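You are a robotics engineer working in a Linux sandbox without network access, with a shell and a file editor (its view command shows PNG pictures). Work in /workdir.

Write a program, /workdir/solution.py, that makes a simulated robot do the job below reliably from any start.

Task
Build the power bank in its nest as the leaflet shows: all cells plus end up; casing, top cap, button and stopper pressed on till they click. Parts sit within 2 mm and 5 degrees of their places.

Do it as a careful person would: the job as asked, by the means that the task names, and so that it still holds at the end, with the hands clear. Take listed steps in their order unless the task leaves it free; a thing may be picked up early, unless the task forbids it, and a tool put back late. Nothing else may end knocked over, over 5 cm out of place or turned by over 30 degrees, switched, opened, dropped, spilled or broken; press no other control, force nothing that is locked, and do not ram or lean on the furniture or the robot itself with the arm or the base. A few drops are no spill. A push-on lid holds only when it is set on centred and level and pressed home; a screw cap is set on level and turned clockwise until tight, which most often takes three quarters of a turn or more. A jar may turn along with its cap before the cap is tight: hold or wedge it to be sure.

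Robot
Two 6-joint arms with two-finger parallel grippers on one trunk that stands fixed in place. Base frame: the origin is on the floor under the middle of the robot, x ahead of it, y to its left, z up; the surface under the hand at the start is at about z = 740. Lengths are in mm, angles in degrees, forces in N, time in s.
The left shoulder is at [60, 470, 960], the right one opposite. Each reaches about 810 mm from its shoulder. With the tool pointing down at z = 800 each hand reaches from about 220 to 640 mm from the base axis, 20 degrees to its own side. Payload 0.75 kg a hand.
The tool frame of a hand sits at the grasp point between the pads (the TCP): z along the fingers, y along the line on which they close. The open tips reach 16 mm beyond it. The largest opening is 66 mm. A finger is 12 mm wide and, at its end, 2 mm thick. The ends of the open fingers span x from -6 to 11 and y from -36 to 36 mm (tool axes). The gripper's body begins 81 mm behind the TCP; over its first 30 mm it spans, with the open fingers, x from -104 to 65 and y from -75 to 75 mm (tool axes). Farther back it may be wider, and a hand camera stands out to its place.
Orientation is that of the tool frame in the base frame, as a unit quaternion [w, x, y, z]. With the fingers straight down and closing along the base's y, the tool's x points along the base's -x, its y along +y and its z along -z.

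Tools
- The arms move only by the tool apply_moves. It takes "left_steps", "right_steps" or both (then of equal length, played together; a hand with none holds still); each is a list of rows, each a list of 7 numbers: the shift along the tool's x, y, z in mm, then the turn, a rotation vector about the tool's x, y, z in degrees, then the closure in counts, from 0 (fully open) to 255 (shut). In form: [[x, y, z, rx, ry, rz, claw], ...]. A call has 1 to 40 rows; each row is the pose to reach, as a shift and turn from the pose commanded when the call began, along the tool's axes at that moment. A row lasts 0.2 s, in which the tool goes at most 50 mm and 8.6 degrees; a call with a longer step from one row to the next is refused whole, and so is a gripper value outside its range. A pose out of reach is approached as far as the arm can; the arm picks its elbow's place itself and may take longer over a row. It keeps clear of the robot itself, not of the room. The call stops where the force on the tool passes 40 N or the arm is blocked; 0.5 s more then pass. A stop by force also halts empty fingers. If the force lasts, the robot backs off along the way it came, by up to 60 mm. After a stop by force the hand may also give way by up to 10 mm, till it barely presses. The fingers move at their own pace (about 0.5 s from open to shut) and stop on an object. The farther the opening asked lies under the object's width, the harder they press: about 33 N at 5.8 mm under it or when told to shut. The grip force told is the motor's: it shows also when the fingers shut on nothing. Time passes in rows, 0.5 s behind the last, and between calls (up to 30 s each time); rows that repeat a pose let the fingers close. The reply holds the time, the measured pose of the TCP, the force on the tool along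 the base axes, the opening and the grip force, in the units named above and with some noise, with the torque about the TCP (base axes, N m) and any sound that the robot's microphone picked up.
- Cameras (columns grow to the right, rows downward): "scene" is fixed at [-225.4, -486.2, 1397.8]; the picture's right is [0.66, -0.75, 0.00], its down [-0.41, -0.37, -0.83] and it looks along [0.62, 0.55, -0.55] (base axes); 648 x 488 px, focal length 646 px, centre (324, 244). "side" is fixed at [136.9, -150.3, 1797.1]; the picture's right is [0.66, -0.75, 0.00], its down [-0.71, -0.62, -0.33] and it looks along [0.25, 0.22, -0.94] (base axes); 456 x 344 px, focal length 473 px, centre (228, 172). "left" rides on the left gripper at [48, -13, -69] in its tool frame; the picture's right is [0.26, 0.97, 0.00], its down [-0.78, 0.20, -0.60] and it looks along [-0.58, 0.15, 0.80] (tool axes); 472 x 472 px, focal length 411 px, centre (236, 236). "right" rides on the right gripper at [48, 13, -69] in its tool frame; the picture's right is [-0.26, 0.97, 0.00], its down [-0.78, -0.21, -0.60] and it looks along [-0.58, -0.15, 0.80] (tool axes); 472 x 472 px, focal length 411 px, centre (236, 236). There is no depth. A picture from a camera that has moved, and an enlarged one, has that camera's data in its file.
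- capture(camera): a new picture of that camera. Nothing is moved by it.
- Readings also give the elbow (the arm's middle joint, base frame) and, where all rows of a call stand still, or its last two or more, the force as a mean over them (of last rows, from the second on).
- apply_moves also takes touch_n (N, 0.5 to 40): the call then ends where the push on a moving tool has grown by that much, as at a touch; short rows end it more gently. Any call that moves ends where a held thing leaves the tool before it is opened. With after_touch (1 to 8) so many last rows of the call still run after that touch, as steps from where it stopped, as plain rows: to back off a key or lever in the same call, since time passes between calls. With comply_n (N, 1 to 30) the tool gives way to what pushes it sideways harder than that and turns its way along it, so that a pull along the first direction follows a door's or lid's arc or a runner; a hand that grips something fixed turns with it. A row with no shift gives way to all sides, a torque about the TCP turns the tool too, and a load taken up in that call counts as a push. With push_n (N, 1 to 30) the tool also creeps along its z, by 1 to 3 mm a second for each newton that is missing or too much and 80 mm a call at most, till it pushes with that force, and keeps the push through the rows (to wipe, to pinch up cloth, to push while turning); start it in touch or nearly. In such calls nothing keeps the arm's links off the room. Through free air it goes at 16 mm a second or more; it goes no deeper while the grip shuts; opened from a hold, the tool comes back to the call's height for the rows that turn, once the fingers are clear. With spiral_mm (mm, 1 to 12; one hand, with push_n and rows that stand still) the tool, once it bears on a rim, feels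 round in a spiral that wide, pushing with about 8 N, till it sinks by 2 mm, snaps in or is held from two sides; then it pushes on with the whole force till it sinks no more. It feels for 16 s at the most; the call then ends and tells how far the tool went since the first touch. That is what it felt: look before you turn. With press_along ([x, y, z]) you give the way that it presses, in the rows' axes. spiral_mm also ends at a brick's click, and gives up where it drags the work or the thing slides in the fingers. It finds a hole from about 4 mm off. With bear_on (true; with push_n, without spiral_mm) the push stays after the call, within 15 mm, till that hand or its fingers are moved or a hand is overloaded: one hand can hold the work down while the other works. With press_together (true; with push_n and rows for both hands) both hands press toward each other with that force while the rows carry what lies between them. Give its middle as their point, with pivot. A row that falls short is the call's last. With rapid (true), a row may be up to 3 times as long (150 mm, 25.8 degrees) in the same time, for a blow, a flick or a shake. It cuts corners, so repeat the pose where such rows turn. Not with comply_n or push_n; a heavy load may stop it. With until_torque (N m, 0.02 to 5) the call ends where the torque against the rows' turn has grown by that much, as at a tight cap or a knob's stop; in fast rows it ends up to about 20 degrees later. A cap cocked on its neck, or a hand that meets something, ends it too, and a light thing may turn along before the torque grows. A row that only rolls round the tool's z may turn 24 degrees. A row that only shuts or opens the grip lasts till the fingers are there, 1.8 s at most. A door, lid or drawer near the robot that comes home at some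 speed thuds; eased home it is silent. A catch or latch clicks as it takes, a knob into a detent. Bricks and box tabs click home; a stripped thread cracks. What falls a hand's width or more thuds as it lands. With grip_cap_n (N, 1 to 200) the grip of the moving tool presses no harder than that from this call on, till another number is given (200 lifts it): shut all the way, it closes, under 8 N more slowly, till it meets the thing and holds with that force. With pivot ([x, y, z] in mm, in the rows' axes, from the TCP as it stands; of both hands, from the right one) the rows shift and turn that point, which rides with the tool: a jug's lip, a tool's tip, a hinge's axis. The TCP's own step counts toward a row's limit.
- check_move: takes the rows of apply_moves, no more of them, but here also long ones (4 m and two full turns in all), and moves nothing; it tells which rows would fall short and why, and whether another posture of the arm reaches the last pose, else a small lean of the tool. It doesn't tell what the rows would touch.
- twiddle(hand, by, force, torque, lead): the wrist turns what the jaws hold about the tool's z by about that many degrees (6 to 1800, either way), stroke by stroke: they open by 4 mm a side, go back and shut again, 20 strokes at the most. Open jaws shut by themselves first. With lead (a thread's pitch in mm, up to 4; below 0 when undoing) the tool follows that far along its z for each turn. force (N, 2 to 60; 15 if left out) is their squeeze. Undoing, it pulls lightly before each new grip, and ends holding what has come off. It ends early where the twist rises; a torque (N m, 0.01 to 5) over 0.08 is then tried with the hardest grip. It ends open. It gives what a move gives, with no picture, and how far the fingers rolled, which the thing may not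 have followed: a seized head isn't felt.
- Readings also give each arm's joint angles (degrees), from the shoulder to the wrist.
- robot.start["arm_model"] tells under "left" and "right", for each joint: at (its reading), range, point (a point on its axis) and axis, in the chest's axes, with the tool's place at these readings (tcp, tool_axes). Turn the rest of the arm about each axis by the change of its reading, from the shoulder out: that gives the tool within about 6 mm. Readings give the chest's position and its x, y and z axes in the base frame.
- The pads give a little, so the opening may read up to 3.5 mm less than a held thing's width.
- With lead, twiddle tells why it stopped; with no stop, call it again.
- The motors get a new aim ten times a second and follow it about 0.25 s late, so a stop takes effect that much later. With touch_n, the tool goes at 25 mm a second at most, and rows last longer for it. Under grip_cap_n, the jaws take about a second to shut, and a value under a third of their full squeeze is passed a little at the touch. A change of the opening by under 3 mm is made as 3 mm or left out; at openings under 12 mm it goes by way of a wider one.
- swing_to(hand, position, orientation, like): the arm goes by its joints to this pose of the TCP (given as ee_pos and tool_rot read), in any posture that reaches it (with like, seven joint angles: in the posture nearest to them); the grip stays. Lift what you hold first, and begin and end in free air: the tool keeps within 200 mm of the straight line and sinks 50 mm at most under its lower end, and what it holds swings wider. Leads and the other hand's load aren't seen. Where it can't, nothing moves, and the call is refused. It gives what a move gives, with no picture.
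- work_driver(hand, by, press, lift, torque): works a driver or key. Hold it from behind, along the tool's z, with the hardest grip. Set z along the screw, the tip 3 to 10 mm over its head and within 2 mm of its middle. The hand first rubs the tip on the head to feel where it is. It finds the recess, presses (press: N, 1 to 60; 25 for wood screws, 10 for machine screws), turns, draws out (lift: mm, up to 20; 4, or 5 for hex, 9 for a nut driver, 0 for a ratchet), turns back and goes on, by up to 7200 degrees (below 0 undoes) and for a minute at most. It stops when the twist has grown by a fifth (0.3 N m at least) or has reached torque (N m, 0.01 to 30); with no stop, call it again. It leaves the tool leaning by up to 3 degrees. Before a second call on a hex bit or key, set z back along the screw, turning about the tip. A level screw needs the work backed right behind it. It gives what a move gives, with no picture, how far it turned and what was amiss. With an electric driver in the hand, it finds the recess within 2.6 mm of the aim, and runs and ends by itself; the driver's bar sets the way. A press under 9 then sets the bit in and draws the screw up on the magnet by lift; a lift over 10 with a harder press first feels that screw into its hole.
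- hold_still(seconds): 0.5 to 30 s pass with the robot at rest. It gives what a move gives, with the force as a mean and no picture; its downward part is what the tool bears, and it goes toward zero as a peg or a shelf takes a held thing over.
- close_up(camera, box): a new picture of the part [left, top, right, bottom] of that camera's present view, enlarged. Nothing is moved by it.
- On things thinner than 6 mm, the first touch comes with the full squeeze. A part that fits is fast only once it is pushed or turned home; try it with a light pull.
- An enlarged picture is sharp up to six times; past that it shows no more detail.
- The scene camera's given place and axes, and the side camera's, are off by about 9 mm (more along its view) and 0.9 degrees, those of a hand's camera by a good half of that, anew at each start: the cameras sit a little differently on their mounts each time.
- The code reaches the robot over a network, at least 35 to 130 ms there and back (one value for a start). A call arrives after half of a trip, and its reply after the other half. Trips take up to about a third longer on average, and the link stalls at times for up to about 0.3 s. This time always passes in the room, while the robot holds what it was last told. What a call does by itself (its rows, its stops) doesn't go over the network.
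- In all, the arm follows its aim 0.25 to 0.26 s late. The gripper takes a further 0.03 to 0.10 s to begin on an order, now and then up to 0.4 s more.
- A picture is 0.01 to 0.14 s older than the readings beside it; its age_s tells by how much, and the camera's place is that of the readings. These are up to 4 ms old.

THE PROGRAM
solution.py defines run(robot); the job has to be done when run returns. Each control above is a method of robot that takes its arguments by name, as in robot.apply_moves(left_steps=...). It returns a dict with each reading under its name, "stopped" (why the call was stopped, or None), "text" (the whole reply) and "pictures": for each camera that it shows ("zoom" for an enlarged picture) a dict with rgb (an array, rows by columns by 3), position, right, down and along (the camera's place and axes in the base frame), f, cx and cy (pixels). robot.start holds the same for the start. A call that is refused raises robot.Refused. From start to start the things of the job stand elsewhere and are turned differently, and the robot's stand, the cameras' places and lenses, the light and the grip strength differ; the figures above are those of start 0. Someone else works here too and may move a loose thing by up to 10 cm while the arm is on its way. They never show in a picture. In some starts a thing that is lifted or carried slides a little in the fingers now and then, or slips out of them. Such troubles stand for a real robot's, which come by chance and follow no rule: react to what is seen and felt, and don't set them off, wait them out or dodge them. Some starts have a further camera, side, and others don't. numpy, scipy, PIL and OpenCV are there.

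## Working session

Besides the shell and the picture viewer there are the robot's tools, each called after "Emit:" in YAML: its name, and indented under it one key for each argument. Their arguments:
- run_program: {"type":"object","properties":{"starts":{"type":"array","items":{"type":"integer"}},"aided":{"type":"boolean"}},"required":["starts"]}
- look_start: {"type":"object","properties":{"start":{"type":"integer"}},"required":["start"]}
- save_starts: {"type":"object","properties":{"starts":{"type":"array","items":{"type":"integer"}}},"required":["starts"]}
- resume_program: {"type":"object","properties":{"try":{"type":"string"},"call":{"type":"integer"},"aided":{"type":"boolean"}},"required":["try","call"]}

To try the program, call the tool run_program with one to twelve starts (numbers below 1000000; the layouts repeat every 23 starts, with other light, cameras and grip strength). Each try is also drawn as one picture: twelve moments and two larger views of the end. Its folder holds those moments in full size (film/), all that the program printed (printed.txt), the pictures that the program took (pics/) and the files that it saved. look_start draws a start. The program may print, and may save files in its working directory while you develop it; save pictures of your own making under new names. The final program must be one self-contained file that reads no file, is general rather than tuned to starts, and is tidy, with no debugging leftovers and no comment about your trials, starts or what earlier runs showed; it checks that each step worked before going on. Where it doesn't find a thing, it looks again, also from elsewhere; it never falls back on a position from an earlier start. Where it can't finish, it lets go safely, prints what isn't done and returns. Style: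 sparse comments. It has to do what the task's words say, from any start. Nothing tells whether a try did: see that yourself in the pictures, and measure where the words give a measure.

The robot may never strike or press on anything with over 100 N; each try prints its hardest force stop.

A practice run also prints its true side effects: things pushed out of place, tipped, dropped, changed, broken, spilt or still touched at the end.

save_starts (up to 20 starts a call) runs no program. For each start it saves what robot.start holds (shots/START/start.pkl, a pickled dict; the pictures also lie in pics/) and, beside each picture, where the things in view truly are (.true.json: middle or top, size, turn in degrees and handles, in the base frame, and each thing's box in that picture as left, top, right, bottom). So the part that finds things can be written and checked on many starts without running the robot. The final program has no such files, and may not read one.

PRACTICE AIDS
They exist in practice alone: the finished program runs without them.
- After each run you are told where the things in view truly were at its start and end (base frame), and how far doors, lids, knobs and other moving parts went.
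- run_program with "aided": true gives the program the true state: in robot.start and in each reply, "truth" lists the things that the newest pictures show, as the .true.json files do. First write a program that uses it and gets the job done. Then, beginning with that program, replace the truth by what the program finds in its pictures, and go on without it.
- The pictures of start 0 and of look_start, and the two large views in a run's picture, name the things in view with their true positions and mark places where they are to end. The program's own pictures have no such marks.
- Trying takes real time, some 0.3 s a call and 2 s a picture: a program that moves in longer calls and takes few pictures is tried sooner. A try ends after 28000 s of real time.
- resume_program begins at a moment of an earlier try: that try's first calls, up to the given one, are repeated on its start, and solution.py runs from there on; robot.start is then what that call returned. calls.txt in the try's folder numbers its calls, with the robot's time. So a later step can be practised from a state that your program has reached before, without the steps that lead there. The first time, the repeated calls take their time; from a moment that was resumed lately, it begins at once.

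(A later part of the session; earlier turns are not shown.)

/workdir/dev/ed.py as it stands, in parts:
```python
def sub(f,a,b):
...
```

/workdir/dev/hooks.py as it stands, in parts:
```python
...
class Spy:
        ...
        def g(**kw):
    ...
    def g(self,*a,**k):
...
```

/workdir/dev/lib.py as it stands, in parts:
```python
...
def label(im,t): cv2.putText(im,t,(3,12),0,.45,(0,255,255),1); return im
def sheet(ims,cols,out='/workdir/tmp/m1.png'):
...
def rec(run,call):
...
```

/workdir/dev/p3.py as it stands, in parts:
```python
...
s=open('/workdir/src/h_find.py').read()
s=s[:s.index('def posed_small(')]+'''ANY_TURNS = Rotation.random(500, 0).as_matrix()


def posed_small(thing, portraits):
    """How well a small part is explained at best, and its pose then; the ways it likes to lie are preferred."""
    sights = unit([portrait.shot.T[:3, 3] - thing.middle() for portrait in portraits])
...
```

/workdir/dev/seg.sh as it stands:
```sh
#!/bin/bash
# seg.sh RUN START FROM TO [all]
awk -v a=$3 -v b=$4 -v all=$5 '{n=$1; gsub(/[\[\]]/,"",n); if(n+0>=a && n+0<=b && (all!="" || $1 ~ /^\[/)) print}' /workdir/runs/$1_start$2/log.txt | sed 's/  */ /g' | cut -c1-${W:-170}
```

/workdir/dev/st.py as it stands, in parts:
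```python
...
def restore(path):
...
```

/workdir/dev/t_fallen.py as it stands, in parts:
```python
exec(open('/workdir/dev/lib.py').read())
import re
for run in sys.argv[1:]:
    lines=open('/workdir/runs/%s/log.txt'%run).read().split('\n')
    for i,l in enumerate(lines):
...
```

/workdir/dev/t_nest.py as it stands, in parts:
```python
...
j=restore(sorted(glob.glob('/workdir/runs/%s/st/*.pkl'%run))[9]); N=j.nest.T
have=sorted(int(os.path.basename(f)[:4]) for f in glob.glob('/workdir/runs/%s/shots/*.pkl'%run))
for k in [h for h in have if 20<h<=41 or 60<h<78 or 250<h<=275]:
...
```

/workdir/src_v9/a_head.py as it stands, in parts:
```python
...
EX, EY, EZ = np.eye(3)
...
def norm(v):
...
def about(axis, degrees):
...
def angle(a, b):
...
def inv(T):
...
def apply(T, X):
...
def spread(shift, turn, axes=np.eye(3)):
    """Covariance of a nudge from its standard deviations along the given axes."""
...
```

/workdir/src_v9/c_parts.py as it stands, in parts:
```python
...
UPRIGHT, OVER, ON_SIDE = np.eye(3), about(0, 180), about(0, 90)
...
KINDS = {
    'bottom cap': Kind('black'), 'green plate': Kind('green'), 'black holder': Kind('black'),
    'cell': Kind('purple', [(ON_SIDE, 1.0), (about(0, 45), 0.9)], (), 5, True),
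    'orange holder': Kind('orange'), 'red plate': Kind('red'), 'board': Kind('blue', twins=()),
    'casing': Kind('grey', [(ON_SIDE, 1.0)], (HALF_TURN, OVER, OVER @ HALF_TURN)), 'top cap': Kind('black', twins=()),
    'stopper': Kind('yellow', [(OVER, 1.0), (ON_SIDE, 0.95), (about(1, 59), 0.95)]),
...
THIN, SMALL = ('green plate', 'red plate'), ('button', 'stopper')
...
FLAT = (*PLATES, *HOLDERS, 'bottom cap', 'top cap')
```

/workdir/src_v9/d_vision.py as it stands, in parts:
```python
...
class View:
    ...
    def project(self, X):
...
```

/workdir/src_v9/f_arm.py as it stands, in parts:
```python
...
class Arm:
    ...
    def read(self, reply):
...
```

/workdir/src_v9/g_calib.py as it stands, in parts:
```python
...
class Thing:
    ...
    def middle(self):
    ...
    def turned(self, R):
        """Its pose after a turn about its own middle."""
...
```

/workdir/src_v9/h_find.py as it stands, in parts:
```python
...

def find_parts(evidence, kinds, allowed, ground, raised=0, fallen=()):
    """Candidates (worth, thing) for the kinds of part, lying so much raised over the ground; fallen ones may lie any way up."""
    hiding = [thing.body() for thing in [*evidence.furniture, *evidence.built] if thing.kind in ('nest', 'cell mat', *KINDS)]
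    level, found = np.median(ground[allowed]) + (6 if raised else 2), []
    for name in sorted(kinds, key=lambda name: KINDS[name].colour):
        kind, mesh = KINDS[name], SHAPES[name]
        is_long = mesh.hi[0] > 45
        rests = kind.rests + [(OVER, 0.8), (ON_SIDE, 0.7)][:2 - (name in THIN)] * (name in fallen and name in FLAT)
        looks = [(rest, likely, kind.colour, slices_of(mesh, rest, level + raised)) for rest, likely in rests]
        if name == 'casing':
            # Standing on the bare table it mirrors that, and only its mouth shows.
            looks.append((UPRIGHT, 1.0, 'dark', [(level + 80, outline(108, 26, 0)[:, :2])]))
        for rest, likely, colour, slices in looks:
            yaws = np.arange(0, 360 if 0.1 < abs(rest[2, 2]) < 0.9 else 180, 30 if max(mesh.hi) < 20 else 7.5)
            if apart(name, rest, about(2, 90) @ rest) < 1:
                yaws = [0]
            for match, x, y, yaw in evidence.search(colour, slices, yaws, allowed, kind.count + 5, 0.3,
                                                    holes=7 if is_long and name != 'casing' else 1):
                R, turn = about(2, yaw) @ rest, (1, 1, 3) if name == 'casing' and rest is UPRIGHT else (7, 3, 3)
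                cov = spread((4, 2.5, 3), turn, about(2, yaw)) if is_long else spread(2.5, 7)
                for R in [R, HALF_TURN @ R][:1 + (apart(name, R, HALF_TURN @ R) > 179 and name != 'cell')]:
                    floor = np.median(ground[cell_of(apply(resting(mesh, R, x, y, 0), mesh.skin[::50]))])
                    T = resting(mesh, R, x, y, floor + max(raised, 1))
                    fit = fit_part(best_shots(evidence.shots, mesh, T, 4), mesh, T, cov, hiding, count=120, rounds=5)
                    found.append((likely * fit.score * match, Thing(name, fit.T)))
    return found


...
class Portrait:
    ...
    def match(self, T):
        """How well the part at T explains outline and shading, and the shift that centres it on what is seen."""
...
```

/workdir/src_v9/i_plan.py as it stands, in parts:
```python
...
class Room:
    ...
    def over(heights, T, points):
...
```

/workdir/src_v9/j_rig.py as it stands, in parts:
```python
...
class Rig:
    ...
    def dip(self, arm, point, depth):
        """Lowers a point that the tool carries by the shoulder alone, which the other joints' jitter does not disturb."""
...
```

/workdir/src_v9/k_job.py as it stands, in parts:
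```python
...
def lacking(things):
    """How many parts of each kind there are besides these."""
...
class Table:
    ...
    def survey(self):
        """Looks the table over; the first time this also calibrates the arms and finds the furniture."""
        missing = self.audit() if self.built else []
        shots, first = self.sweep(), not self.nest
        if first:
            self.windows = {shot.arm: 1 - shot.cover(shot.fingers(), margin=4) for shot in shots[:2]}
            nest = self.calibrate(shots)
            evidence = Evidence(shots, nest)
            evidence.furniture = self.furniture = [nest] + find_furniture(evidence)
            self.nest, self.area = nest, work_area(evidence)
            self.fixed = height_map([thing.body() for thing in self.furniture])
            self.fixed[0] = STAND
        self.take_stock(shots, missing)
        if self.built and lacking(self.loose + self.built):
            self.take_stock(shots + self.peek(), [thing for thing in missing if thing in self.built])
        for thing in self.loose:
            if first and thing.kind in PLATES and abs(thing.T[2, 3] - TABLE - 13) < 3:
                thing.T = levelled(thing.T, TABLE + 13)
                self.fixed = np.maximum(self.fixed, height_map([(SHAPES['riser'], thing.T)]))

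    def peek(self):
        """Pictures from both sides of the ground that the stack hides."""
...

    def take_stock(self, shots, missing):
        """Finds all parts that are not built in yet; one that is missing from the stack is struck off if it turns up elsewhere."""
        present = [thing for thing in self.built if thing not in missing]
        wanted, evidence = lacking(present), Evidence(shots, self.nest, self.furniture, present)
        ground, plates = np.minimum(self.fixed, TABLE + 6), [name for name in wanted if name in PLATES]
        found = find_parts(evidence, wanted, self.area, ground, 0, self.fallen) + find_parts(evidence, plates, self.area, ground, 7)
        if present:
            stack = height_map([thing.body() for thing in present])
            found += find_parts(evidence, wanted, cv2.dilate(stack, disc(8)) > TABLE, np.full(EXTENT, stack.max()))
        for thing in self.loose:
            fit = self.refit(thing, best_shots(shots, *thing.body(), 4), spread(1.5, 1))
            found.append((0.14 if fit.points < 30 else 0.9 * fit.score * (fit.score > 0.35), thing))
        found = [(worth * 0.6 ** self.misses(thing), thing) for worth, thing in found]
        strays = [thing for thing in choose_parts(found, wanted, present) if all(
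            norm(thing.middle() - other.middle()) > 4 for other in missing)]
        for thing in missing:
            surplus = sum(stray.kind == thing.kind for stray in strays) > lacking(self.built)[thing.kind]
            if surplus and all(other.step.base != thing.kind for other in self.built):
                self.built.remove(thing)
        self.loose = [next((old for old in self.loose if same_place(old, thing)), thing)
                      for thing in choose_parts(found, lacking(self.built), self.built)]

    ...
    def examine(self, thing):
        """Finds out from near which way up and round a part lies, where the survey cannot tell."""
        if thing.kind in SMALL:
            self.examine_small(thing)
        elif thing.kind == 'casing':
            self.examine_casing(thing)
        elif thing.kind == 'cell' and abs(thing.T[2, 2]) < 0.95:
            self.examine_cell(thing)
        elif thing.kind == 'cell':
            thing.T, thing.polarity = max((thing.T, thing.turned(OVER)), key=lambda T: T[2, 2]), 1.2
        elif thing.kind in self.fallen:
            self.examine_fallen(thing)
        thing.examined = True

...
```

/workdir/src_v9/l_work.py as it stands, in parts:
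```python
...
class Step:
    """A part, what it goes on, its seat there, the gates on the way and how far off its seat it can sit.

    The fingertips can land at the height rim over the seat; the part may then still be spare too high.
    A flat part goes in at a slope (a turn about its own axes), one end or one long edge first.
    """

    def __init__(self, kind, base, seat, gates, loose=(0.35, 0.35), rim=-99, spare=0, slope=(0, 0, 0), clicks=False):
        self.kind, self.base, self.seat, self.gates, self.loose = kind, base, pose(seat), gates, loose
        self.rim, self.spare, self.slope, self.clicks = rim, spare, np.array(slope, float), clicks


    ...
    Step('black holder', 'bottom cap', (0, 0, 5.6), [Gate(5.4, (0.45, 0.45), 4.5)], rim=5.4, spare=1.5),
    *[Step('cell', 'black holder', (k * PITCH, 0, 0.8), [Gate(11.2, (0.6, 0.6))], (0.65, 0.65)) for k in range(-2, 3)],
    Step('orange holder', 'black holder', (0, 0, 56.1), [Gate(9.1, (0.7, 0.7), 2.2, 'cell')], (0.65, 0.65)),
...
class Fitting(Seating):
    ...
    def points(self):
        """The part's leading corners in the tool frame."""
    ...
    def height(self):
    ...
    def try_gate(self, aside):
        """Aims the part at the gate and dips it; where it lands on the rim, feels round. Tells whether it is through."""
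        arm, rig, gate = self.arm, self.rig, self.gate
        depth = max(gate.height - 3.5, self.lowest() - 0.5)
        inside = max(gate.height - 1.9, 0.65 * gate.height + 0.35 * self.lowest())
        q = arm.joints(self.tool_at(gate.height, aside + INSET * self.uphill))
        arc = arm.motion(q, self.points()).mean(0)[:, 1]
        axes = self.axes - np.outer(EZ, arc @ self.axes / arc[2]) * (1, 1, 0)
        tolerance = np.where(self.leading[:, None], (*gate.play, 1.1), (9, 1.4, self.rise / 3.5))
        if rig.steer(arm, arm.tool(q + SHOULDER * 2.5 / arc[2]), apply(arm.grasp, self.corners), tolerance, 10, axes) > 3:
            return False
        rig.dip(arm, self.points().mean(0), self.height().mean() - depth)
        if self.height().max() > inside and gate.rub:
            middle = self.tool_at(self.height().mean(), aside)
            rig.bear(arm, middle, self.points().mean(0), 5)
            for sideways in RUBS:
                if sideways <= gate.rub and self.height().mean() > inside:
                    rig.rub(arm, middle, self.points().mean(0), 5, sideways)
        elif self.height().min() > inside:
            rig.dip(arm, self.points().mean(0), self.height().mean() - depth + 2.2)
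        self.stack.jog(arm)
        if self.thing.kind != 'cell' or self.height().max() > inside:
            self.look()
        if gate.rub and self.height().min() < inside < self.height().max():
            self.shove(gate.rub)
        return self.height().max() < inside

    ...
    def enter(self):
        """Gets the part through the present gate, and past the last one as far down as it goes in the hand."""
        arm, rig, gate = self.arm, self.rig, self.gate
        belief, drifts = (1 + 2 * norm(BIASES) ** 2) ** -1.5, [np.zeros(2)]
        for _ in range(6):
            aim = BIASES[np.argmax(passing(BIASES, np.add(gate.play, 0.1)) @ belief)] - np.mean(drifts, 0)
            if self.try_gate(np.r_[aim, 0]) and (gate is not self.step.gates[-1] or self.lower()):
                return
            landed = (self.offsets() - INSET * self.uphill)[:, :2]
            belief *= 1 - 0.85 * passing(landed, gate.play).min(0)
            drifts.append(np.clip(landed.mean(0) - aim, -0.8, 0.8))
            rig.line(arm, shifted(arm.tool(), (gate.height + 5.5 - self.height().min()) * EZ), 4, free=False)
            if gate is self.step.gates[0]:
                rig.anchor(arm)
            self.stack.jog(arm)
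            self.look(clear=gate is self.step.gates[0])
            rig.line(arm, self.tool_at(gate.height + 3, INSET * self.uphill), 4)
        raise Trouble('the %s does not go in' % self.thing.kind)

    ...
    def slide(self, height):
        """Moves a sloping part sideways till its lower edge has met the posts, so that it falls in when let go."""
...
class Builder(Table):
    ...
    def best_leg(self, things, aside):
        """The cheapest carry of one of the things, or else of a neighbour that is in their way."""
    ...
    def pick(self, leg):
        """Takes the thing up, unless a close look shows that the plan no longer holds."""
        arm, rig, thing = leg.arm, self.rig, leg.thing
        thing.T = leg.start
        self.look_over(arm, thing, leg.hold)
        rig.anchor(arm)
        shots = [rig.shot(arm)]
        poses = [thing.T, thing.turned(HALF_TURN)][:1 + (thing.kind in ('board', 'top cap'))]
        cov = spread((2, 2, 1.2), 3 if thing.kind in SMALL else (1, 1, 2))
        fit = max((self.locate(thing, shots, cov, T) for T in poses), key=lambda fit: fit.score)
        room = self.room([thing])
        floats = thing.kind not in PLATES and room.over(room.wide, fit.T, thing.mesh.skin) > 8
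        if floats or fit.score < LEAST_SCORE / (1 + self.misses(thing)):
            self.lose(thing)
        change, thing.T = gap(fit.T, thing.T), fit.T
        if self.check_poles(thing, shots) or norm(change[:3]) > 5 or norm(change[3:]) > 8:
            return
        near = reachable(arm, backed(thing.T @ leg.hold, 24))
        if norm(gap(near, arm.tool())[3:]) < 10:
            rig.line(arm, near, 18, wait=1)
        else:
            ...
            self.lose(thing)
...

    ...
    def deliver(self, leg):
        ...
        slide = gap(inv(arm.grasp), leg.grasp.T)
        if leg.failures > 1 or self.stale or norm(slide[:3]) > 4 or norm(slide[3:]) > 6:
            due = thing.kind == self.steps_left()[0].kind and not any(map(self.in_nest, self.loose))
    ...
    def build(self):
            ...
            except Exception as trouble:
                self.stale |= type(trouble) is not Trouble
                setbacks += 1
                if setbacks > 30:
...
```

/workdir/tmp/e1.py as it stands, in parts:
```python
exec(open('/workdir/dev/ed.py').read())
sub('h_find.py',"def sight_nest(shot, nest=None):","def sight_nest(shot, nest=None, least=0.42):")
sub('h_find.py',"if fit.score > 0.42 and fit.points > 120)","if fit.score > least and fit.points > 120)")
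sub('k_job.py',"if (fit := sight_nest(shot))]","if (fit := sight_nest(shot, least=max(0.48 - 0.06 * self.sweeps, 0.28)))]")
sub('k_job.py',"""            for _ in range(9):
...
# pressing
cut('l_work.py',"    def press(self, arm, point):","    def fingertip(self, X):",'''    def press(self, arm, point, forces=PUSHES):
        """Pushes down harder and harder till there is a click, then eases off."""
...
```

```bash
cd /workdir; W=150 dev/seg.sh 039 210 667 800 | grep -vE "DIP|LOOSEN" | head -64; grep -n "def pushing" -A16 src/f_arm.py; grep -n "def lead" -A14 src/f_arm.py
```

```text
[667] BUILT top cap 13 sim 967 real 1850 cpu 87 mem 261
[668] PICK button right cost 2.8 last at [-1. 0. 6.9] z [-0.5 0. -0.87] 26.8 26.8
[671] locate button s0.69 n75 moved [-1.5 -0.5 -4.6 0.2 -1. -0. ] [ 439.4 -220.5 746.6] yaw -33.0 tilt 1.0 
[678] GRIPPED 11.4 32.9 want 12.8
[680] locate button s0.70 n67 moved [-0.2 -0.1 3.4 0.2 0.7 -0. ] [ 437.8 -221.2 775.1] yaw -32.4 tilt 0.6 
[685] locate button s0.56 n67 moved [-0.1 0. -0.3 -0.1 -0.3 0. ] [455.4 35.4 867. ] yaw -150.8 tilt 0.3 
[685] stack 1 s0.85 n154 guide [-0.7 -0.5 0.1] [-0.1 -0. -0. ] r [ 0.1 -0.1 -0. 0.2 0.1 0. ]
[685] LOOK button h [25.] off [[3.3, 3.3], [-30.9, -30.9]]
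[690] locate button s0.48 n59 moved [ 0.5 -0.2 0.5 0.1 0.1 -0. ] [485.6 37.5 852.8] yaw -150.8 tilt 0.7 
[690] stack 2 s0.76 n280 guide [-0.7 -0.5 0.2] [-0.1 0.3 -0.1] r [-0.1 -0. 0.3 0.3 0.2 0. ] l [ 0.2 -0.9 -0.6 -0.1 -0.2 0. ]
[690] LOOK button h [10.6] off [[1.5, 1.5], [-0.1, -0.1]]
[696] locate button s0.44 n60 moved [-0. 0. 0. -0.1 0. -0. ] [486.4 38.3 847. ] yaw -150.8 tilt 0.2 
[696] stack 2 s0.76 n257 guide [-0.6 -0.8 -0.1] [-0. 0.4 -0.2] r [ 0.2 -0.2 0.5 0.3 0.2 0. ] l [ 0.1 -0.8 -0.5 -0.1 -0.2 0. ]
[696] LOOK button h [4.9] off [[0.6, 0.6], [0.8, 0.8]]
[700] locate button s0.51 n60 moved [ 0.1 -0.1 0.2 -0. 0. -0. ] [486.7 39.2 855. ] yaw -150.9 tilt 0.4 
[700] stack 2 s0.79 n280 guide [-0.4 -0.9 -0.2] [ 0. 0.5 -0.1] r [ 0.6 -0.2 0.4 0.4 0.2 0. ] l [ 0. -0.8 -0.5 -0.1 -0.2 0. ]
[700] LOOK button h [13.4] off [[-0.4, -0.4], [1.5, 1.5]]
[708] locate button s0.43 n62 moved [-0. -0. 0.3 -0.1 0.1 -0. ] [486.4 38.4 847.4] yaw -150.8 tilt 1.0 
[708] stack 2 s0.73 n261 guide [-0.1 -1.4 -0.2] [ 0.1 0.3 -0.1] r [0.3 0.1 0.7 0.3 0.2 0. ] l [-0. -0.8 -0.5 -0.1 -0.2 0. ]
[708] LOOK button h [5.5] off [[0.5, 0.5], [1.1, 1.1]]
[712] locate button s0.54 n60 moved [ 0. -0.1 0.1 -0. -0. -0. ] [486.7 38.7 856.5] yaw -150.9 tilt 0.5 
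[712] stack 2 s0.82 n281 guide [-0.1 -0.7 -0.2] [ 0.1 0.5 -0.1] r [0.2 0. 0.7 0.3 0.3 0.1] l [-0. -0.8 -0.5 -0.1 -0.3 -0. ]
[712] LOOK button h [14.7] off [[-0.1, -0.1], [2.2, 2.2]]
[721] locate button s0.47 n61 moved [ 0. -0. -0.1 -0. -0. -0. ] [485.3 38. 847.2] yaw -150.8 tilt 0.3 
[721] stack 2 s0.78 n259 guide [-0. -0.5 -0.2] [ 0.1 0.6 -0.2] r [0.2 0.2 0.7 0.3 0.3 0. ] l [-0.1 -0.8 -0.5 -0.1 -0.3 -0. ]
[721] LOOK button h [5.5] off [[0.6, 0.6], [-0.1, -0.1]]
[725] locate button s0.53 n60 moved [-0. -0. 0.1 0. 0. -0. ] [487. 38.2 854.4] yaw -150.9 tilt 0.2 
[725] stack 2 s0.81 n280 guide [-0.1 -0.5 -0.2] [ 0.1 0.6 -0.1] r [0.2 0. 0.6 0.3 0.3 0.1] l [-0.1 -0.8 -0.5 -0.1 -0.3 -0. ]
[725] LOOK button h [12.7] off [[0.1, 0.1], [1.5, 1.5]]
[735] locate button s0.42 n60 moved [-0.1 0.1 -0.3 -0.1 0.1 0. ] [485.3 38.6 846.8] yaw -150.8 tilt 0.7 
[735] stack 2 s0.78 n261 guide [ 0.1 -0.6 -0.5] [ 0.1 0.6 -0.1] r [ 0.4 -0.2 0.6 0.3 0.3 0.1] l [-0.1 -0.7 -0.5 -0.1 -0.3 -0.1]
[735] LOOK button h [5.2] off [[-0.2, -0.2], [-0.3, -0.3]]
[739] locate button s0.53 n60 moved [ 0.1 -0. 0.2 0. 0.1 -0. ] [486.4 38.5 855.2] yaw -150.7 tilt 0.1 
[739] stack 2 s0.81 n283 guide [ 0. -0.7 -0.4] [ 0.1 0.6 -0. ] r [0.6 0. 0.4 0.3 0.3 0. ] l [-0.1 -0.7 -0.5 -0.1 -0.3 -0.1]
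[739] LOOK button h [13.8] off [[-0.2, -0.2], [1.0, 1.0]]
[749] locate button s0.41 n61 moved [-0.1 -0. 0.3 -0.1 0.2 0. ] [485.8 38.7 847. ] yaw -150.8 tilt 0.7 
[749] stack 2 s0.78 n261 guide [-0. -0.4 -0.3] [0.1 0.6 0. ] r [0.4 0. 0.5 0.3 0.3 0. ] l [-0.1 -0.7 -0.5 -0.1 -0.3 -0.1]
[749] LOOK button h [5.5] off [[-0.3, -0.3], [0.3, 0.3]]
[753] locate button s0.52 n59 moved [ 0.2 -0.1 -0. -0. 0. -0. ] [487.6 39.2 854.2] yaw -150.9 tilt 0.4 
[753] stack 2 s0.81 n280 guide [-0.2 -0.3 -0.2] [0.1 0.6 0. ] r [0.2 0.2 0.5 0.3 0.4 0.1] l [-0.1 -0.7 -0.5 -0.1 -0.3 -0.1]
[753] LOOK button h [12.5] off [[-0.9, -0.9], [1.9, 1.9]]
[769] locate button s0.40 n62 moved [-0.1 0.1 -0.3 -0.1 0. -0. ] [484.2 38.7 847.6] yaw -150.7 tilt 0.8 
[769] stack 2 s0.79 n270 guide [-0.2 -0.2 -0.2] [0.1 0.5 0.1] r [0.4 0.1 0.5 0.3 0.4 0.1] l [-0.1 -0.7 -0.5 -0.1 -0.4 -0.1]
[769] LOOK button h [5.8] off [[-0.1, -0.1], [-1.6, -1.6]]
[773] locate button s0.43 n62 moved [-0.2 0.2 -0.5 -0.1 0. -0. ] [484.2 39.9 852.3] yaw -150.8 tilt 0.9 
[773] stack 2 s0.81 n289 guide [-0.2 -0.1 -0.3] [0.1 0.5 0.1] r [0.1 0.2 0.5 0.3 0.4 0.1] l [-0.1 -0.7 -0.5 -0.1 -0.4 -0.1]
[773] LOOK button h [10.7] off [[-1.3, -1.3], [-1.8, -1.8]]
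[774] TROUBLE Trouble('the button does not go in') in ['deliver', 'run', 'work', 'enter']
[776] locate button s0.50 n62 moved [ 0.2 -0.3 0.5 0.1 0.1 -0. ] [486.8 38.1 873.7] yaw -150.7 tilt 0.3 
[776] PUT button
[780] locate button s0.61 n63 moved [-0.1 -0.3 -0. 0.1 0. 0. ] [396.7 13.4 771.6] yaw -90.0 tilt 0.2 
[789] EXAMINED button [396.6 15.6 745.4] yaw 89.0 tilt 0.0 
[789] PICK button left cost 2.5 last at [-0.5 0. 6.7] z [-0.26 0. -0.97] 26.8 26.8
[793] locate button s0.55 n70 moved [ 1.2 0.4 1.2 2.7 -3.7 -0. ] [397.5 15.8 746.5] yaw 148.9 tilt 4.6 
[797] END 13 sim 1155 real 2300
84:    def pushing(self, T, point, force):
85-        """The aim that lies just so far past the tool pose T that a point on the tool pushes with that force."""
86-        q = self.joints(T)
87-        return self.lead(q, 0.5 * SHOULDER * force.any()) + np.degrees(force @ self.motion(q, point[None])[0]) / STIFFNESS
88-
89-    def learn(self, way):
90-        miss = 0.06 * np.clip(self.aim - self.lead(self.q, way), -0.5, 0.5)
91-        self.sag = SAG + np.clip(self.sag - SAG + miss * np.abs(way), -0.25, 0.25)
92-        self.slack = SLACK + np.clip(self.slack - SLACK + miss * way, -0.12, 0.12)
93-
94-    def rows(self, aims):
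95-        D = inv(chain(self.shoulder, self.aim)[0]) @ chain(self.shoulder, aims)[0]
96-        return np.c_[D[:, :3, 3], rotvec(D[:, :3, :3]), np.full(len(D), np.interp(self.opening, CLAW_WIDTHS, CLAW_COUNTS))]
97-
98-
99-def subdivided(q0, stops, pace):
100-    """Joint angles row by row through the stops, at most pace mm (and a sixth as many degrees) a row."""
78:    def lead(self, q, way):
79-        """The aim that takes each joint to q going that way (-1 or 1), or lets it rest there (0)."""
80-        T, points, axes = chain(np.zeros(3), q)
81-        lever = -np.degrees(twists(points, axes, (points[..., 3, :] + T[..., :3, 3]) / 2)[..., 2, :]) / 1000
82-        return q + self.sag + SAG_BY_LEVER * lever + way * (self.slack + SLACK_BY_LEVER * lever)
83-
84-    def pushing(self, T, point, force):
85-        """The aim that lies just so far past the tool pose T that a point on the tool pushes with that force."""
86-        q = self.joints(T)
87-        return self.lead(q, 0.5 * SHOULDER * force.any()) + np.degrees(force @ self.motion(q, point[None])[0]) / STIFFNESS
88-
89-    def learn(self, way):
90-        miss = 0.06 * np.clip(self.aim - self.lead(self.q, way), -0.5, 0.5)
91-        self.sag = SAG + np.clip(self.sag - SAG + miss * np.abs(way), -0.25, 0.25)
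92-        self.slack = SLACK + np.clip(self.slack - SLACK + miss * way, -0.12, 0.12)
```

```bash
cd /workdir; grep -E "EXAMINED button" runs/039_start210/log.txt; grep -n "'button'" -B1 -A3 src/c_parts.py | head -20; cat > tmp/t3.py <<'EOF'
exec(open('/workdir/dev/lib.py').read())
run='039_start210'
have=sorted(int(os.path.basename(f)[:4]) for f in glob.glob('/workdir/runs/%s/shots/*.pkl'%run))
ex=[int(l[1:l.index(']')]) for l in open('/workdir/runs/%s/log.txt'%run) if 'EXAMINED button' in l]
ks=[h for h in have if h<=ex[0]][-2:]+[671,680,689,690,695,696,735,769]+[h for h in have if h<=ex[-1]][-2:]
ims=[]
for k in ks:
    k=max(h for h in have if h<=k)
    v=rec(run,k); T=[T for n,T in v.all if n=='button'][0]
    X=apply(T,(0,0,6))[None]; u=v.project(X)[0]; d=apply(inv(v.T),X)[0,2]; r=int(18*v.f/d)
    im=cv2.copyMakeBorder(np.ascontiguousarray(v.rgb[...,::-1]),r,r,r,r,cv2.BORDER_CONSTANT); x,y=u.astype(int)
    ims.append(label((255*(cv2.resize(im[y:y+2*r,x:x+2*r],(300,300),interpolation=cv2.INTER_CUBIC)/255)**.7).astype(np.uint8),'%d'%k))
sheet(ims,4)
EOF
python3 tmp/t3.py
```

```text
[54] EXAMINED button [ 441.  -219.9  751.3] yaw -33.0 tilt 0.0 
[789] EXAMINED button [396.6  15.6 745.4] yaw 89.0 tilt 0.0 
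116-    'red plate': block(99.6, 18.3, 0, 1.6, 'red') + patch(outline(90, 5.3, 1.7), 'silver'), 'board': board_shape(),
117:    'casing': casing_shape(), 'top cap': top_shape(), 'stopper': stopper_shape(), 'button': button_shape(),
118-    'cell mat': cell_mat_shape(), 'narrow mat': block(150, 290, 0, 6, 'white', radius=6), 'leaflet': leaflet_shape(),
119-    'box': block(154, 110, 0, 95, 'white', 0, 45), 'riser': block(84, 8, -7, -0.5, 'white'),
120-}.items()}
--
140-    'stopper': Kind('yellow', [(OVER, 1.0), (ON_SIDE, 0.95), (about(1, 59), 0.95)]),
141:    'button': Kind('green', [(OVER, 1.0), (ON_SIDE, 0.95), (about(0, 55), 0.95)], (), 1, True),
142-}
143:THIN, SMALL = ('green plate', 'red plate'), ('button', 'stopper')
144-PLATES, HOLDERS = (*THIN, 'board'), ('black holder', 'orange holder')
145-FLAT = (*PLATES, *HOLDERS, 'bottom cap', 'top cap')
```

View /workdir/tmp/m1.png

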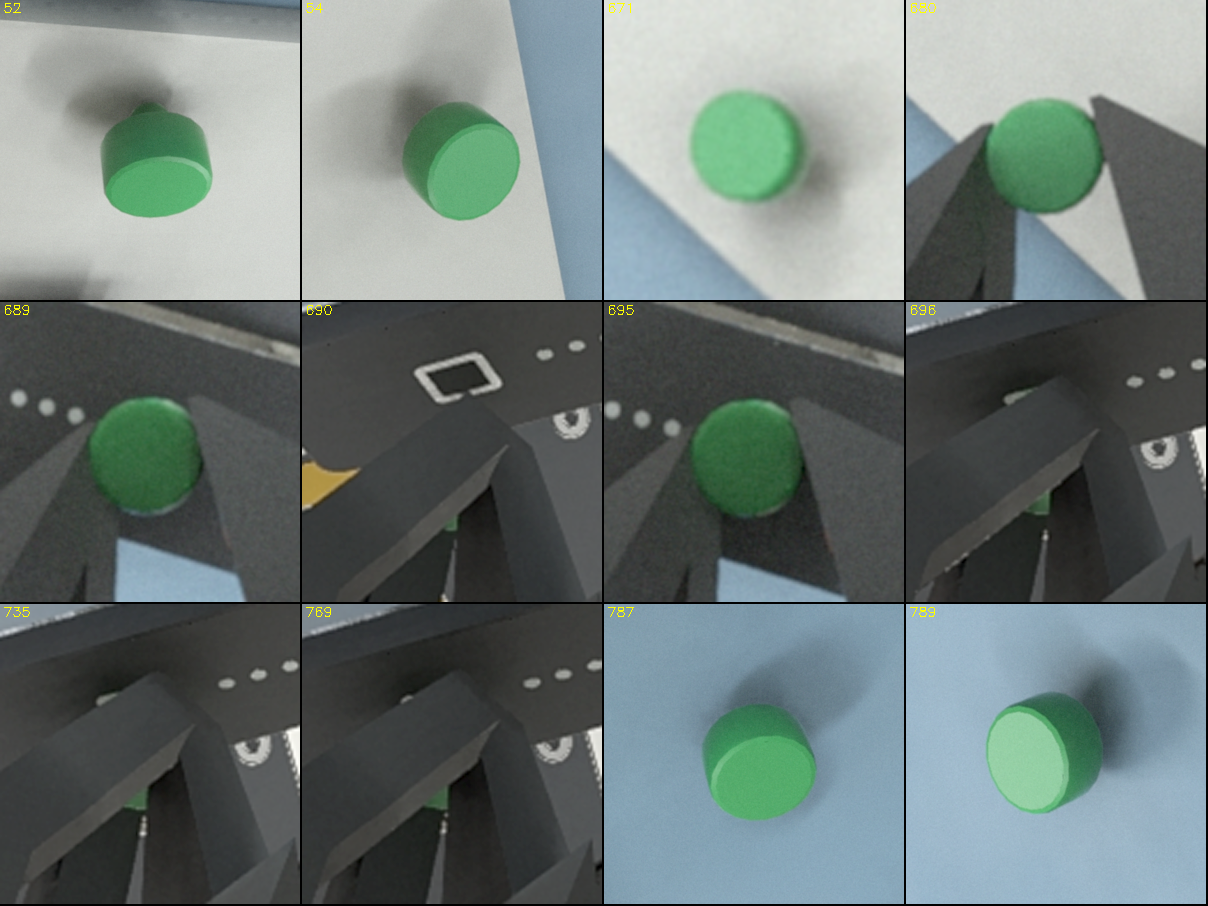

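```bash
cd /workdir; cat > tmp/t5.py <<'EOF'
import re,glob,numpy as np,collections
np.set_printoptions(precision=1,suppress=True,linewidth=200)
Z=collections.defaultdict(list); G=collections.defaultdict(list); O=collections.defaultdict(list); TR=collections.defaultdict(list)
for f in sorted(glob.glob('/workdir/runs/03[789]_start*/log.txt')):
    L=[l for l in open(f).read().split('\n') if l.startswith('[')]
    state=None
    for i,l in enumerate(L):
        m=re.match(r'\[\d+\] PICK ([a-z ]+) (left|right)',l)
        if m: kind=m[1]; state='pick'; dips=0; looks=0; continue
        m=re.match(r'\[\d+\] locate ([a-z ]+) s([\d.]+) n\d+ moved \[(.*?)\]',l)
        if m and state in('pick','grip'):
            (Z if state=='pick' else G)[kind].append(float(m[3].split()[2])); state='wait' if state=='pick' else 'go'
        if 'GRIPPED' in l: state='grip'
        if 'DIP' in l and state=='go': dips+=1
        m=re.match(r'\[\d+\] LOOK ([a-z ]+) h \[(.*?)\] off (.*)',l)
        if m and state=='go' and dips:
            O[kind].append(np.mean(eval(m[3]),1)); state='done'
for k in Z:
    z=np.array(Z[k]); g=np.array(G[k]); o=np.array(O[k])
    print('%-14s n%d z %.1f+-%.1f big %s | grip %.1f+-%.1f big %s | off %s'%(k,len(z),z.mean(),z.std(),z[abs(z)>2.2],g.mean(),g.std(),g[abs(g)>2.2],np.median(o,0) if len(o) else ''))
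EOF
python3 tmp/t5.py | cut -c1-230; W=130 dev/seg.sh 039 204 682 770 | grep -E "PICK|LOOK|SEEN|SETTLE|ENTERED|SHOVE|LOWERED|PRESSED"; echo;  W=130 dev/seg.sh 039 207 368 500 | grep -E "PICK|LOOK|SEEN|SETTLE|ENTERED|SHOVE|LOWERED|PRESSED|NOWATCH|STOCK"
```

```text
bottom cap     n44 z 0.5+-1.0 big [4.1 2.4] | grip 0.0+-0.8 big [-4.1] | off [-0.6 -0.6]
green plate    n38 z -0.4+-0.7 big [] | grip 0.3+-0.5 big [] | off [-3.4 -0.3]
black holder   n35 z 0.1+-0.7 big [2.3] | grip -0.1+-0.5 big [] | off [-0.3 -0.1]
cell           n202 z 0.3+-2.0 big [  5.8  -2.3  13.    5.    2.8   4.2   2.7   6.9 -19.8  -4.2   3.6  -3. ] | grip -0.6+-1.7 big [ -5.   -9.3  -3.   -2.8  -3.3 -17.8  -8.9] | off [0.1 1. ]
orange holder  n35 z 0.9+-0.6 big [2.5] | grip 0.1+-1.3 big [7.3] | off [-0.3 -0.4]
red plate      n48 z -0.1+-1.3 big [-3.4  3.7 -3.6 -3.9 -3.8] | grip 0.2+-0.5 big [] | off [0.2 2.1]
board          n31 z 0.5+-0.5 big [] | grip 0.1+-0.6 big [] | off [0.1 1.6]
casing         n112 z 0.5+-4.5 big [ 11.8  -9.1  -5.5  13.2 -10.9 -14.6  -2.6  19.4   3.9  13.4   8.   19.2  16.8   5.3  -9.3  -5.    3.4  -7.5] | grip -0.0+-1.3 big [-7.9 -3.6  2.3] | off [-0.4 -0.7]
top cap        n40 z -0.1+-0.8 big [-2.7] | grip -0.0+-0.5 big [2.3] | off [-0.  0.]
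button         n44 z -0.8+-1.2 big [-3.1 -3.8 -4.5 -3.5 -4.6] | grip 0.0+-1.1 big [2.7 3.1 3.4] | off [ 0.1 -0.1]
stopper        n45 z -0.4+-0.3 big [] | grip -0.0+-0.6 big [] | off [-0.2 -0.2]
[682] PICK top cap right cost 3.4 last at [0. 0. 6.7] z [-0.64 0. -0.77] 43.0 43.0
[697] LOOK top cap h [24.5 24.5 24.9 24.9] off [[-0.9, -0.6], [-32.0, -33.0]]
[702] LOOK top cap h [14.8 14.8 14.6 14.6] off [[-1.2, -1.0], [3.5, 3.1]]
[710] LOOK top cap h [1.9 1.8 1.7 1.7] off [[0.3, 0.4], [1.0, 0.6]]
[711] LOWERED top cap True [2.3 2.3 2. 1.9]
[711] ENTERED top cap 5.2 [2.3 2.3 2. 1.9] low 1.1
[716] SEEN top cap z [3.7 5.5 3.8 5.5] xy [[-0.2, 1.9], [-0.3, 2.2]] 
[716] SETTLE top cap
[731] SEEN top cap z [3.8 5.3 3.8 5.3] xy [[-0.4, 1.8], [-0.5, 2.2]] 
[731] SETTLE top cap
[748] SEEN top cap z [4. 5.5 4.1 5.5] xy [[-0.4, 1.6], [-0.4, 1.8]] 
[748] SETTLE top cap
[767] SEEN top cap z [4.2 5.6 4.2 5.7] xy [[-0.7, 1.3], [-0.8, 1.6]] 
[767] PICK top cap right cost 4.5 last at [26. 0. 6.4] z [-0.57 0. -0.82] 43.0 43.0

[368] SEEN orange holder z [0.9 0.9 0.2 0.1] xy [[-0.2, 0.1], [-0.1, -0.3]] 
[368] PICK red plate right cost 3.2 last at [0. 0. 0.3] z [-0.42 0. -0.91] 32.3 32.3
[382] LOOK red plate h [26.2 24.8] off [[0.5, 0.5], [-31.2, -31.5]]
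[387] LOOK red plate h [12.3 13.3] off [[-1.9, -1.9], [1.7, 1.2]]
[391] LOOK red plate h [1.2 2.3] off [[0.4, 0.4], [3.3, 2.4]]
[394] LOWERED red plate True [1.7 1.8]
[394] ENTERED red plate 4.75 [1.7 1.8] low 1.2
[399] SEEN red plate z [ 4.2 4.2 -0.3 -0.3] xy [[-0.0, -1.9], [-0.7, 0.8]] 
[399] SETTLE red plate
[417] SEEN red plate z [6.1 2.8 3.6 0.2] xy [[0.5, -3.7], [-0.2, -0.8]] 
[417] SETTLE red plate
[434] SEEN red plate z [5.5 2.5 3.5 0.5] xy [[0.4, -3.4], [-0.2, -0.8]] 
[434] SETTLE red plate
[449] SEEN red plate z [5.3 2. 3.5 0.3] xy [[0.4, -3.1], [-0.1, -1.0]] 
[449] PICK red plate left cost 8.0 last at [0. 0. 0.8] z [-0.09 0. -1. ] 32.3 32.3
[492] STOCK 6 board [ 398 -150 758] 0; top cap [ 470 -335 745] 1; button [339 -48 752] 0; stopper [ 384 -276 745] 0; casing [580 3
[492] PICK red plate left cost 3.0 last at [ 0. 0. -0.9] z [-0.17 0. -0.98] 32.3 32.3
[496] NOWATCH
[497] SEEN red plate z [-1.2 -1.5 -0.6 -0.9] xy [[-0.6, 0.7], [-0.5, -0.1]] 
[497] PICK board right cost 3.8 last at [-3. 0. 6.3] z [-0.42 0. -0.91] 17.8 17.8
```

```bash
cd /workdir; sed -n 122,134p src/c_parts.py; cat > tmp/e2.py <<'EOF'
exec(open('/workdir/dev/ed.py').read())
sub('h_find.py','''def find_parts(evidence, kinds, allowed, ground, raised=0, fallen=()):
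    """Candidates (worth, thing) for the kinds of part, lying so much raised over the ground; fallen ones may lie any way up."""
''','''def rests_of(name, fallen, propped):
    """The ways in which a part may lie and how likely they are; a fallen one any way up, a propped one also aslant."""
    rests = KINDS[name].rests + [(OVER, 0.8), (ON_SIDE, 0.7)][:2 - (name in THIN)] * ((fallen or propped) and name in FLAT)
    if not propped or name in SMALL:
        return rests
    if name == 'cell':
        return rests + [(about(0, tilt), 0.9) for tilt in (15, 30, 57, 68, 79)]
    tilts = [about(axis, tilt) for axis in ((0, 1) if name == 'casing' else (1,)) for tilt in (-28, -14, 14, 28)]
    return rests + [(tilt @ rest, 0.85 * likely) for rest, likely in rests for tilt in tilts]


def find_parts(evidence, kinds, allowed, ground, raised=0, fallen=(), propped=()):
    """Candidates (worth, thing) for the kinds of part, lying so much raised over the ground."""
''')
sub('h_find.py','''        rests = kind.rests + [(OVER, 0.8), (ON_SIDE, 0.7)][:2 - (name in THIN)] * (name in fallen and name in FLAT)
''','''        rests = rests_of(name, name in fallen, name in propped)
''')
sub('h_find.py',"np.arange(0, 360 if 0.1 < abs(rest[2, 2]) < 0.9 else 180,","np.arange(0, 360 if 0.1 < abs(rest[2, 2]) < 0.9 + 0.09 * kind.is_round else 180,")
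sub('k_job.py',"""        if self.built and lacking(self.loose + self.built):
            self.take_stock(shots + self.peek(), [thing for thing in missing if thing in self.built])
""","""        if unseen := lacking(self.loose + self.built):
            self.take_stock(shots + (self.peek() if self.built else []), [thing for thing in missing if thing in self.built], unseen)
""")
sub('k_job.py',"def take_stock(self, shots, missing):","def take_stock(self, shots, missing, propped=()):")
sub('k_job.py',"""        found = find_parts(evidence, wanted, self.area, ground, 0, self.fallen) + find_parts(evidence, plates, self.area, ground, 7)
""","""        found = find_parts(evidence, wanted, self.area, ground, 0, self.fallen, propped)
        found += find_parts(evidence, plates, self.area, ground, 7)
""")
sub('k_job.py',"elif thing.kind in self.fallen:","elif thing.kind in self.fallen or thing.T[2, 2] < 0.95:")
# small parts: one view does not tell the height
sub('l_work.py',"cov = spread((2, 2, 1.2), 3 if thing.kind in SMALL else (1, 1, 2))","cov = spread((2, 2, 0.3), 3) if thing.kind in SMALL else spread((2, 2, 1.2), (1, 1, 2))")
sub('l_work.py',"norm(slide[:3]) > 4 or norm(slide[3:]) > 6:","norm(slide[:3]) > (2 if thing.kind in SMALL else 4) or norm(slide[3:]) > 6:")
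# cells: no harder push on the rim
sub('l_work.py',"""        elif self.height().min() > inside:
            rig.dip(arm, self.points().mean(0), self.height().mean() - depth + 2.2)
""","""        elif self.height().min() > inside:
            # A cell that bears hard on the rim of the holder tips it over.
            rig.dip(arm, self.points().mean(0), self.height().mean() - depth + 2.2 * (self.thing.kind != 'cell'))
""")
sub('l_work.py',"** -1.5, [np.zeros(2)]","** -1.5, [(0, self.step.drift)]")
sub('l_work.py',"""    A flat part goes in at a slope (a turn about its own axes), one end or one long edge first.
""","""    A flat part goes in at a slope (a turn about its own axes), one end or one long edge first.
    On its way down a part tends to drift so far toward the back.
""")
sub('l_work.py',"slope=(0, 0, 0), clicks=False):","slope=(0, 0, 0), drift=0, clicks=False):")
sub('l_work.py',"self.rim, self.spare, self.slope, self.clicks = rim, spare, np.array(slope, float), clicks","self.rim, self.spare, self.slope, self.drift, self.clicks = rim, spare, np.array(slope, float), drift, clicks")
sub('l_work.py',"(0.65, 0.65)) for k in range(-2, 3)]","(0.65, 0.65), drift=0.3) for k in range(-2, 3)]")
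EOF
python3 tmp/e2.py && dev/b.sh; cat > tmp/t2.py <<'EOF'
exec(open('/workdir/dev/st.py').read())
import time,glob
run='039_start201'
job=restore('runs/%s/st/0378.pkl'%run)
calls=sorted(int(p[-8:-4]) for p in glob.glob('runs/%s/shots/*.pkl'%run))
for end in (376,409,440,471):
    cs=[c for c in calls if c<=end][-16:]
    shots=[rec(run,c) for c in cs]
    for s in shots:
        s.balance=s.d['balance']; s.arm=job.arms[s.d['arm']=='right']
    t=time.time(); job.loose=[]
    job.take_stock(shots,[],['cell'])
    print(end,[(t.kind,t.middle().round(),round(angle(t.T[:3,2],EZ))) for t in job.loose if t.kind=='cell'],round(time.time()-t,1))
    c=[t for t in job.loose if t.kind=='cell']
    if c:
        for T in (c[0].T,c[0].turned(OVER)):
            c[0].T=T; l=job.best_leg(c,False); print('  ',l and (round(l.cost,1),l.arm.name,l.last,l.askew))
t=time.time(); job.loose=[]
job.take_stock(shots,[],list(KINDS))
print([(t.kind,t.middle().round(),round(angle(t.T[:3,2],EZ))) for t in job.loose],round(time.time()-t,1))
EOF
OMP_NUM_THREADS=1 timeout 250 python3 tmp/t2.py 2>&1 | tail -18 | cut -c1-600
```

```text
UPRIGHT, OVER, ON_SIDE = np.eye(3), about(0, 180), about(0, 90)
HALF_TURN = about(2, 180)


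class Kind:
    """A kind of part: its colour, the ways it can lie (with how likely each is), and what turns leave it the same."""

    def __init__(self, colour, rests=(), twins=(HALF_TURN,), count=1, is_round=False):
        self.colour, self.rests, self.count, self.is_round = colour, [(UPRIGHT, 1.0), *rests], count, is_round
        self.twins = [UPRIGHT, *twins]


3170 solution.py
376 [('cell', array([ 592., -157.,  764.]), 59)] 11.4
   (np.float64(3.3), 'right', True, np.False_)
   (np.float64(8.5), 'right', False, np.False_)
409 [] 12.8
440 [('cell', array([ 593., -157.,  763.]), 58)] 11.7
   (np.float64(3.3), 'right', True, np.False_)
   (np.float64(8.7), 'right', False, np.False_)
471 [('cell', array([ 592., -157.,  764.]), 58)] 11.3
   (np.float64(3.3), 'right', True, np.False_)
   (np.float64(8.5), 'right', False, np.False_)
[('red plate', array([503., -81., 755.]), 1), ('casing', array([363., 170., 753.]), 89), ('orange holder', array([431., 375., 753.]), 1), ('top cap', array([384.,  24., 751.]), 5), ('board', array([448., -83., 759.]), 1), ('button', array([433.,  41., 746.]), 178), ('stopper', array([ 299., -187.,  749.]), 61), ('cell', array([ 592., -157.,  764.]), 58)] 62.4
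```

```bash
cd /workdir; cat > tmp/e3.py <<'EOF'
exec(open('/workdir/dev/ed.py').read())
sub('l_work.py',"""                self.stale |= type(trouble) is not Trouble
""","""                print('Setback at %.0f s: %s' % (self.rig.time, trouble))
                self.stale |= type(trouble) is not Trouble
""")
EOF
python3 tmp/e3.py; dev/build.sh src/*.py; python3 - <<'EOF'
import ast,re,collections
s=open('/workdir/solution.py').read(); t=ast.parse(s)
words=collections.Counter(re.findall(r'[A-Za-z_]\w*',s))
for n in ast.walk(t):
    if isinstance(n,(ast.FunctionDef,ast.ClassDef)) and words[n.name]<2 and not n.name.startswith('__'): print('unused def',n.name)
    if isinstance(n,ast.Name) and isinstance(n.ctx,ast.Store) and words[n.id]<2: print('unused name',n.id,n.lineno)
    if isinstance(n,ast.arg) and words[n.arg]<2: print('unused arg',n.arg,n.lineno)
    if isinstance(n,(ast.Import,ast.ImportFrom)):
        for a in n.names:
            if words[a.asname or a.name]<2: print('unused import',a.name)
st={n.attr for n in ast.walk(t) if isinstance(n,ast.Attribute) and isinstance(n.ctx,ast.Store)}
ld={n.attr for n in ast.walk(t) if isinstance(n,ast.Attribute) and isinstance(n.ctx,ast.Load)}
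print('attrs never read',st-ld)
for f in ast.walk(t):
    if isinstance(f,ast.FunctionDef):
        ld={n.id for n in ast.walk(f) if isinstance(n,ast.Name) and isinstance(n.ctx,ast.Load)}
        for n in ast.walk(f):
            if isinstance(n,ast.Name) and isinstance(n.ctx,ast.Store) and n.id not in ld and n.id!='_': print('local unused',f.name,n.id)
        for a in f.args.args:
            if a.arg not in ld and a.arg!='self': print('arg unused',f.name,a.arg)
print(max(map(len,s.split('\n'))), [i+1 for i,l in enumerate(s.split('\n')) if len(l)>140])
EOF
grep -nE "open\(|pickle|truth|import |print\(" solution.py; grep -nE "^\s*#|  # " solution.py | grep -v -- '-----' | cut -c1-170; sed -n 1,32p solution.py
```

```text
3048 solution.py
attrs never read set()
142 [1964]
5:import collections
6:import contextlib
7:import functools
8:import itertools
10:import cv2
11:import numpy as np
12:from scipy.spatial.transform import Rotation
620:    """One arm: its readings, its aim, and the errors that lie between the readings and the truth."""
3024:                print('Setback at %.0f s: %s' % (self.rig.time, trouble))
3046:            print('Gave up:', trouble)
3048:        print('Not done: the %s is not built in' % step.kind)
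198:# Each part's origin is the middle of its underside, with x along its length.
298:# Cuts through a finger in the tool frame: z, the span in x, and its inner and outer face from the pad.
452:    # What lies beyond an outline may be the table or something white, and the casing may glare.
543:        # Edges of a rare direction, such as a long part's ends, get as much say as all the others.
612:# A joint rests off its aim by its sag, and by its slack in the direction it went; both grow with the hand's lever (m).
615:STIFFNESS = np.radians([172, 255, 227, 58, 110, 12]) * 1000  # N mm a degree
625:        self.error = np.zeros(18)  # joint offsets, nudge of the shoulder, nudge of the camera on its mount
627:        self.trim = np.eye(4)  # a further correction that holds for one piece of work
628:        self.shunned = []  # tool poses at which something went wrong
632:        self.load = self.grasp = None  # the thing held, and its pose in the tool frame
733:        self.step = None  # the step that built it in
735:        self.tried = False  # whether it lies at its seat and would not go in from there
736:        self.polarity = 0.0  # how sure it is that a cell's plus end is where its pose has it
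1061:            # Standing on the bare table it mirrors that, and only its mouth shows.
1235:# Balls (centre and radius, in the tool frame) that hold the hand; the forearm's are added between elbow and wrist.
1298:# The tool points down and closes along y; a lean about y brings the camera over the part if it is positive.
1301:# For the long parts: the width, and how far over the underside the fingertips end, in order of liking.
1318:        # The board is held by one of its sockets.
1323:        # A lying casing is pinched by a short wall, with one finger in its mouth.
1360:# A part that no square grasp reaches is taken askew (roll, yaw); it lines up with the fingers as they close.
1539:# How far a move typically misses: as a whole, and joint by joint.
1632:            # Every joint that moves adds its jitter, so only those are used that are worth it.
1640:            # A joint that stuck or missed is aimed that much farther or nearer when it next goes the same way.
1704:STAND = 846.0  # the height of the robot's own stand, along the near edge of the maps
2027:# A rim that a part meets at some height over its seat: the play there along and across the nest,
2028:# how hard the part may be rubbed about on it, and whose rim it is.
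2059:INSET = 2.5  # how far inside its gate the lower side of a sloping part comes down
2061:# Where a gate may truly be, from where the pictures have it.
2321:                    # Under a light push the cap would catch before it is all the way down.
2425:            # A cell that bears hard on the rim of the holder tips it over.
2518:# Thin plates roll out of a hard grip.
2521:PATIENCE = 2000  # seconds after which no further attempt is begun
2624:        # As a last resort the hand goes nearer to the tall furniture than it likes to.
2653:            # With one end over the edge of a mat, a thin plate is easy to take again.
"""Builds the power bank in its nest with two arms, guided by the hand cameras.

Lengths are in mm, angles in degrees unless named otherwise; poses are 4x4 matrices.
"""
import collections
import contextlib
import functools
import itertools

import cv2
import numpy as np
from scipy.spatial.transform import Rotation

cv2.setNumThreads(1)

TABLE = 740.0
EX, EY, EZ = np.eye(3)
DOWN = np.diag([-1.0, 1.0, -1.0])


class Trouble(Exception):
    """A step that did not work out."""


class Lost(Trouble):
    """A thing is not where it was thought to be."""


# ---------------------------------------------------------------- geometry

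def norm(v):
    return np.linalg.norm(v, axis=-1)
```

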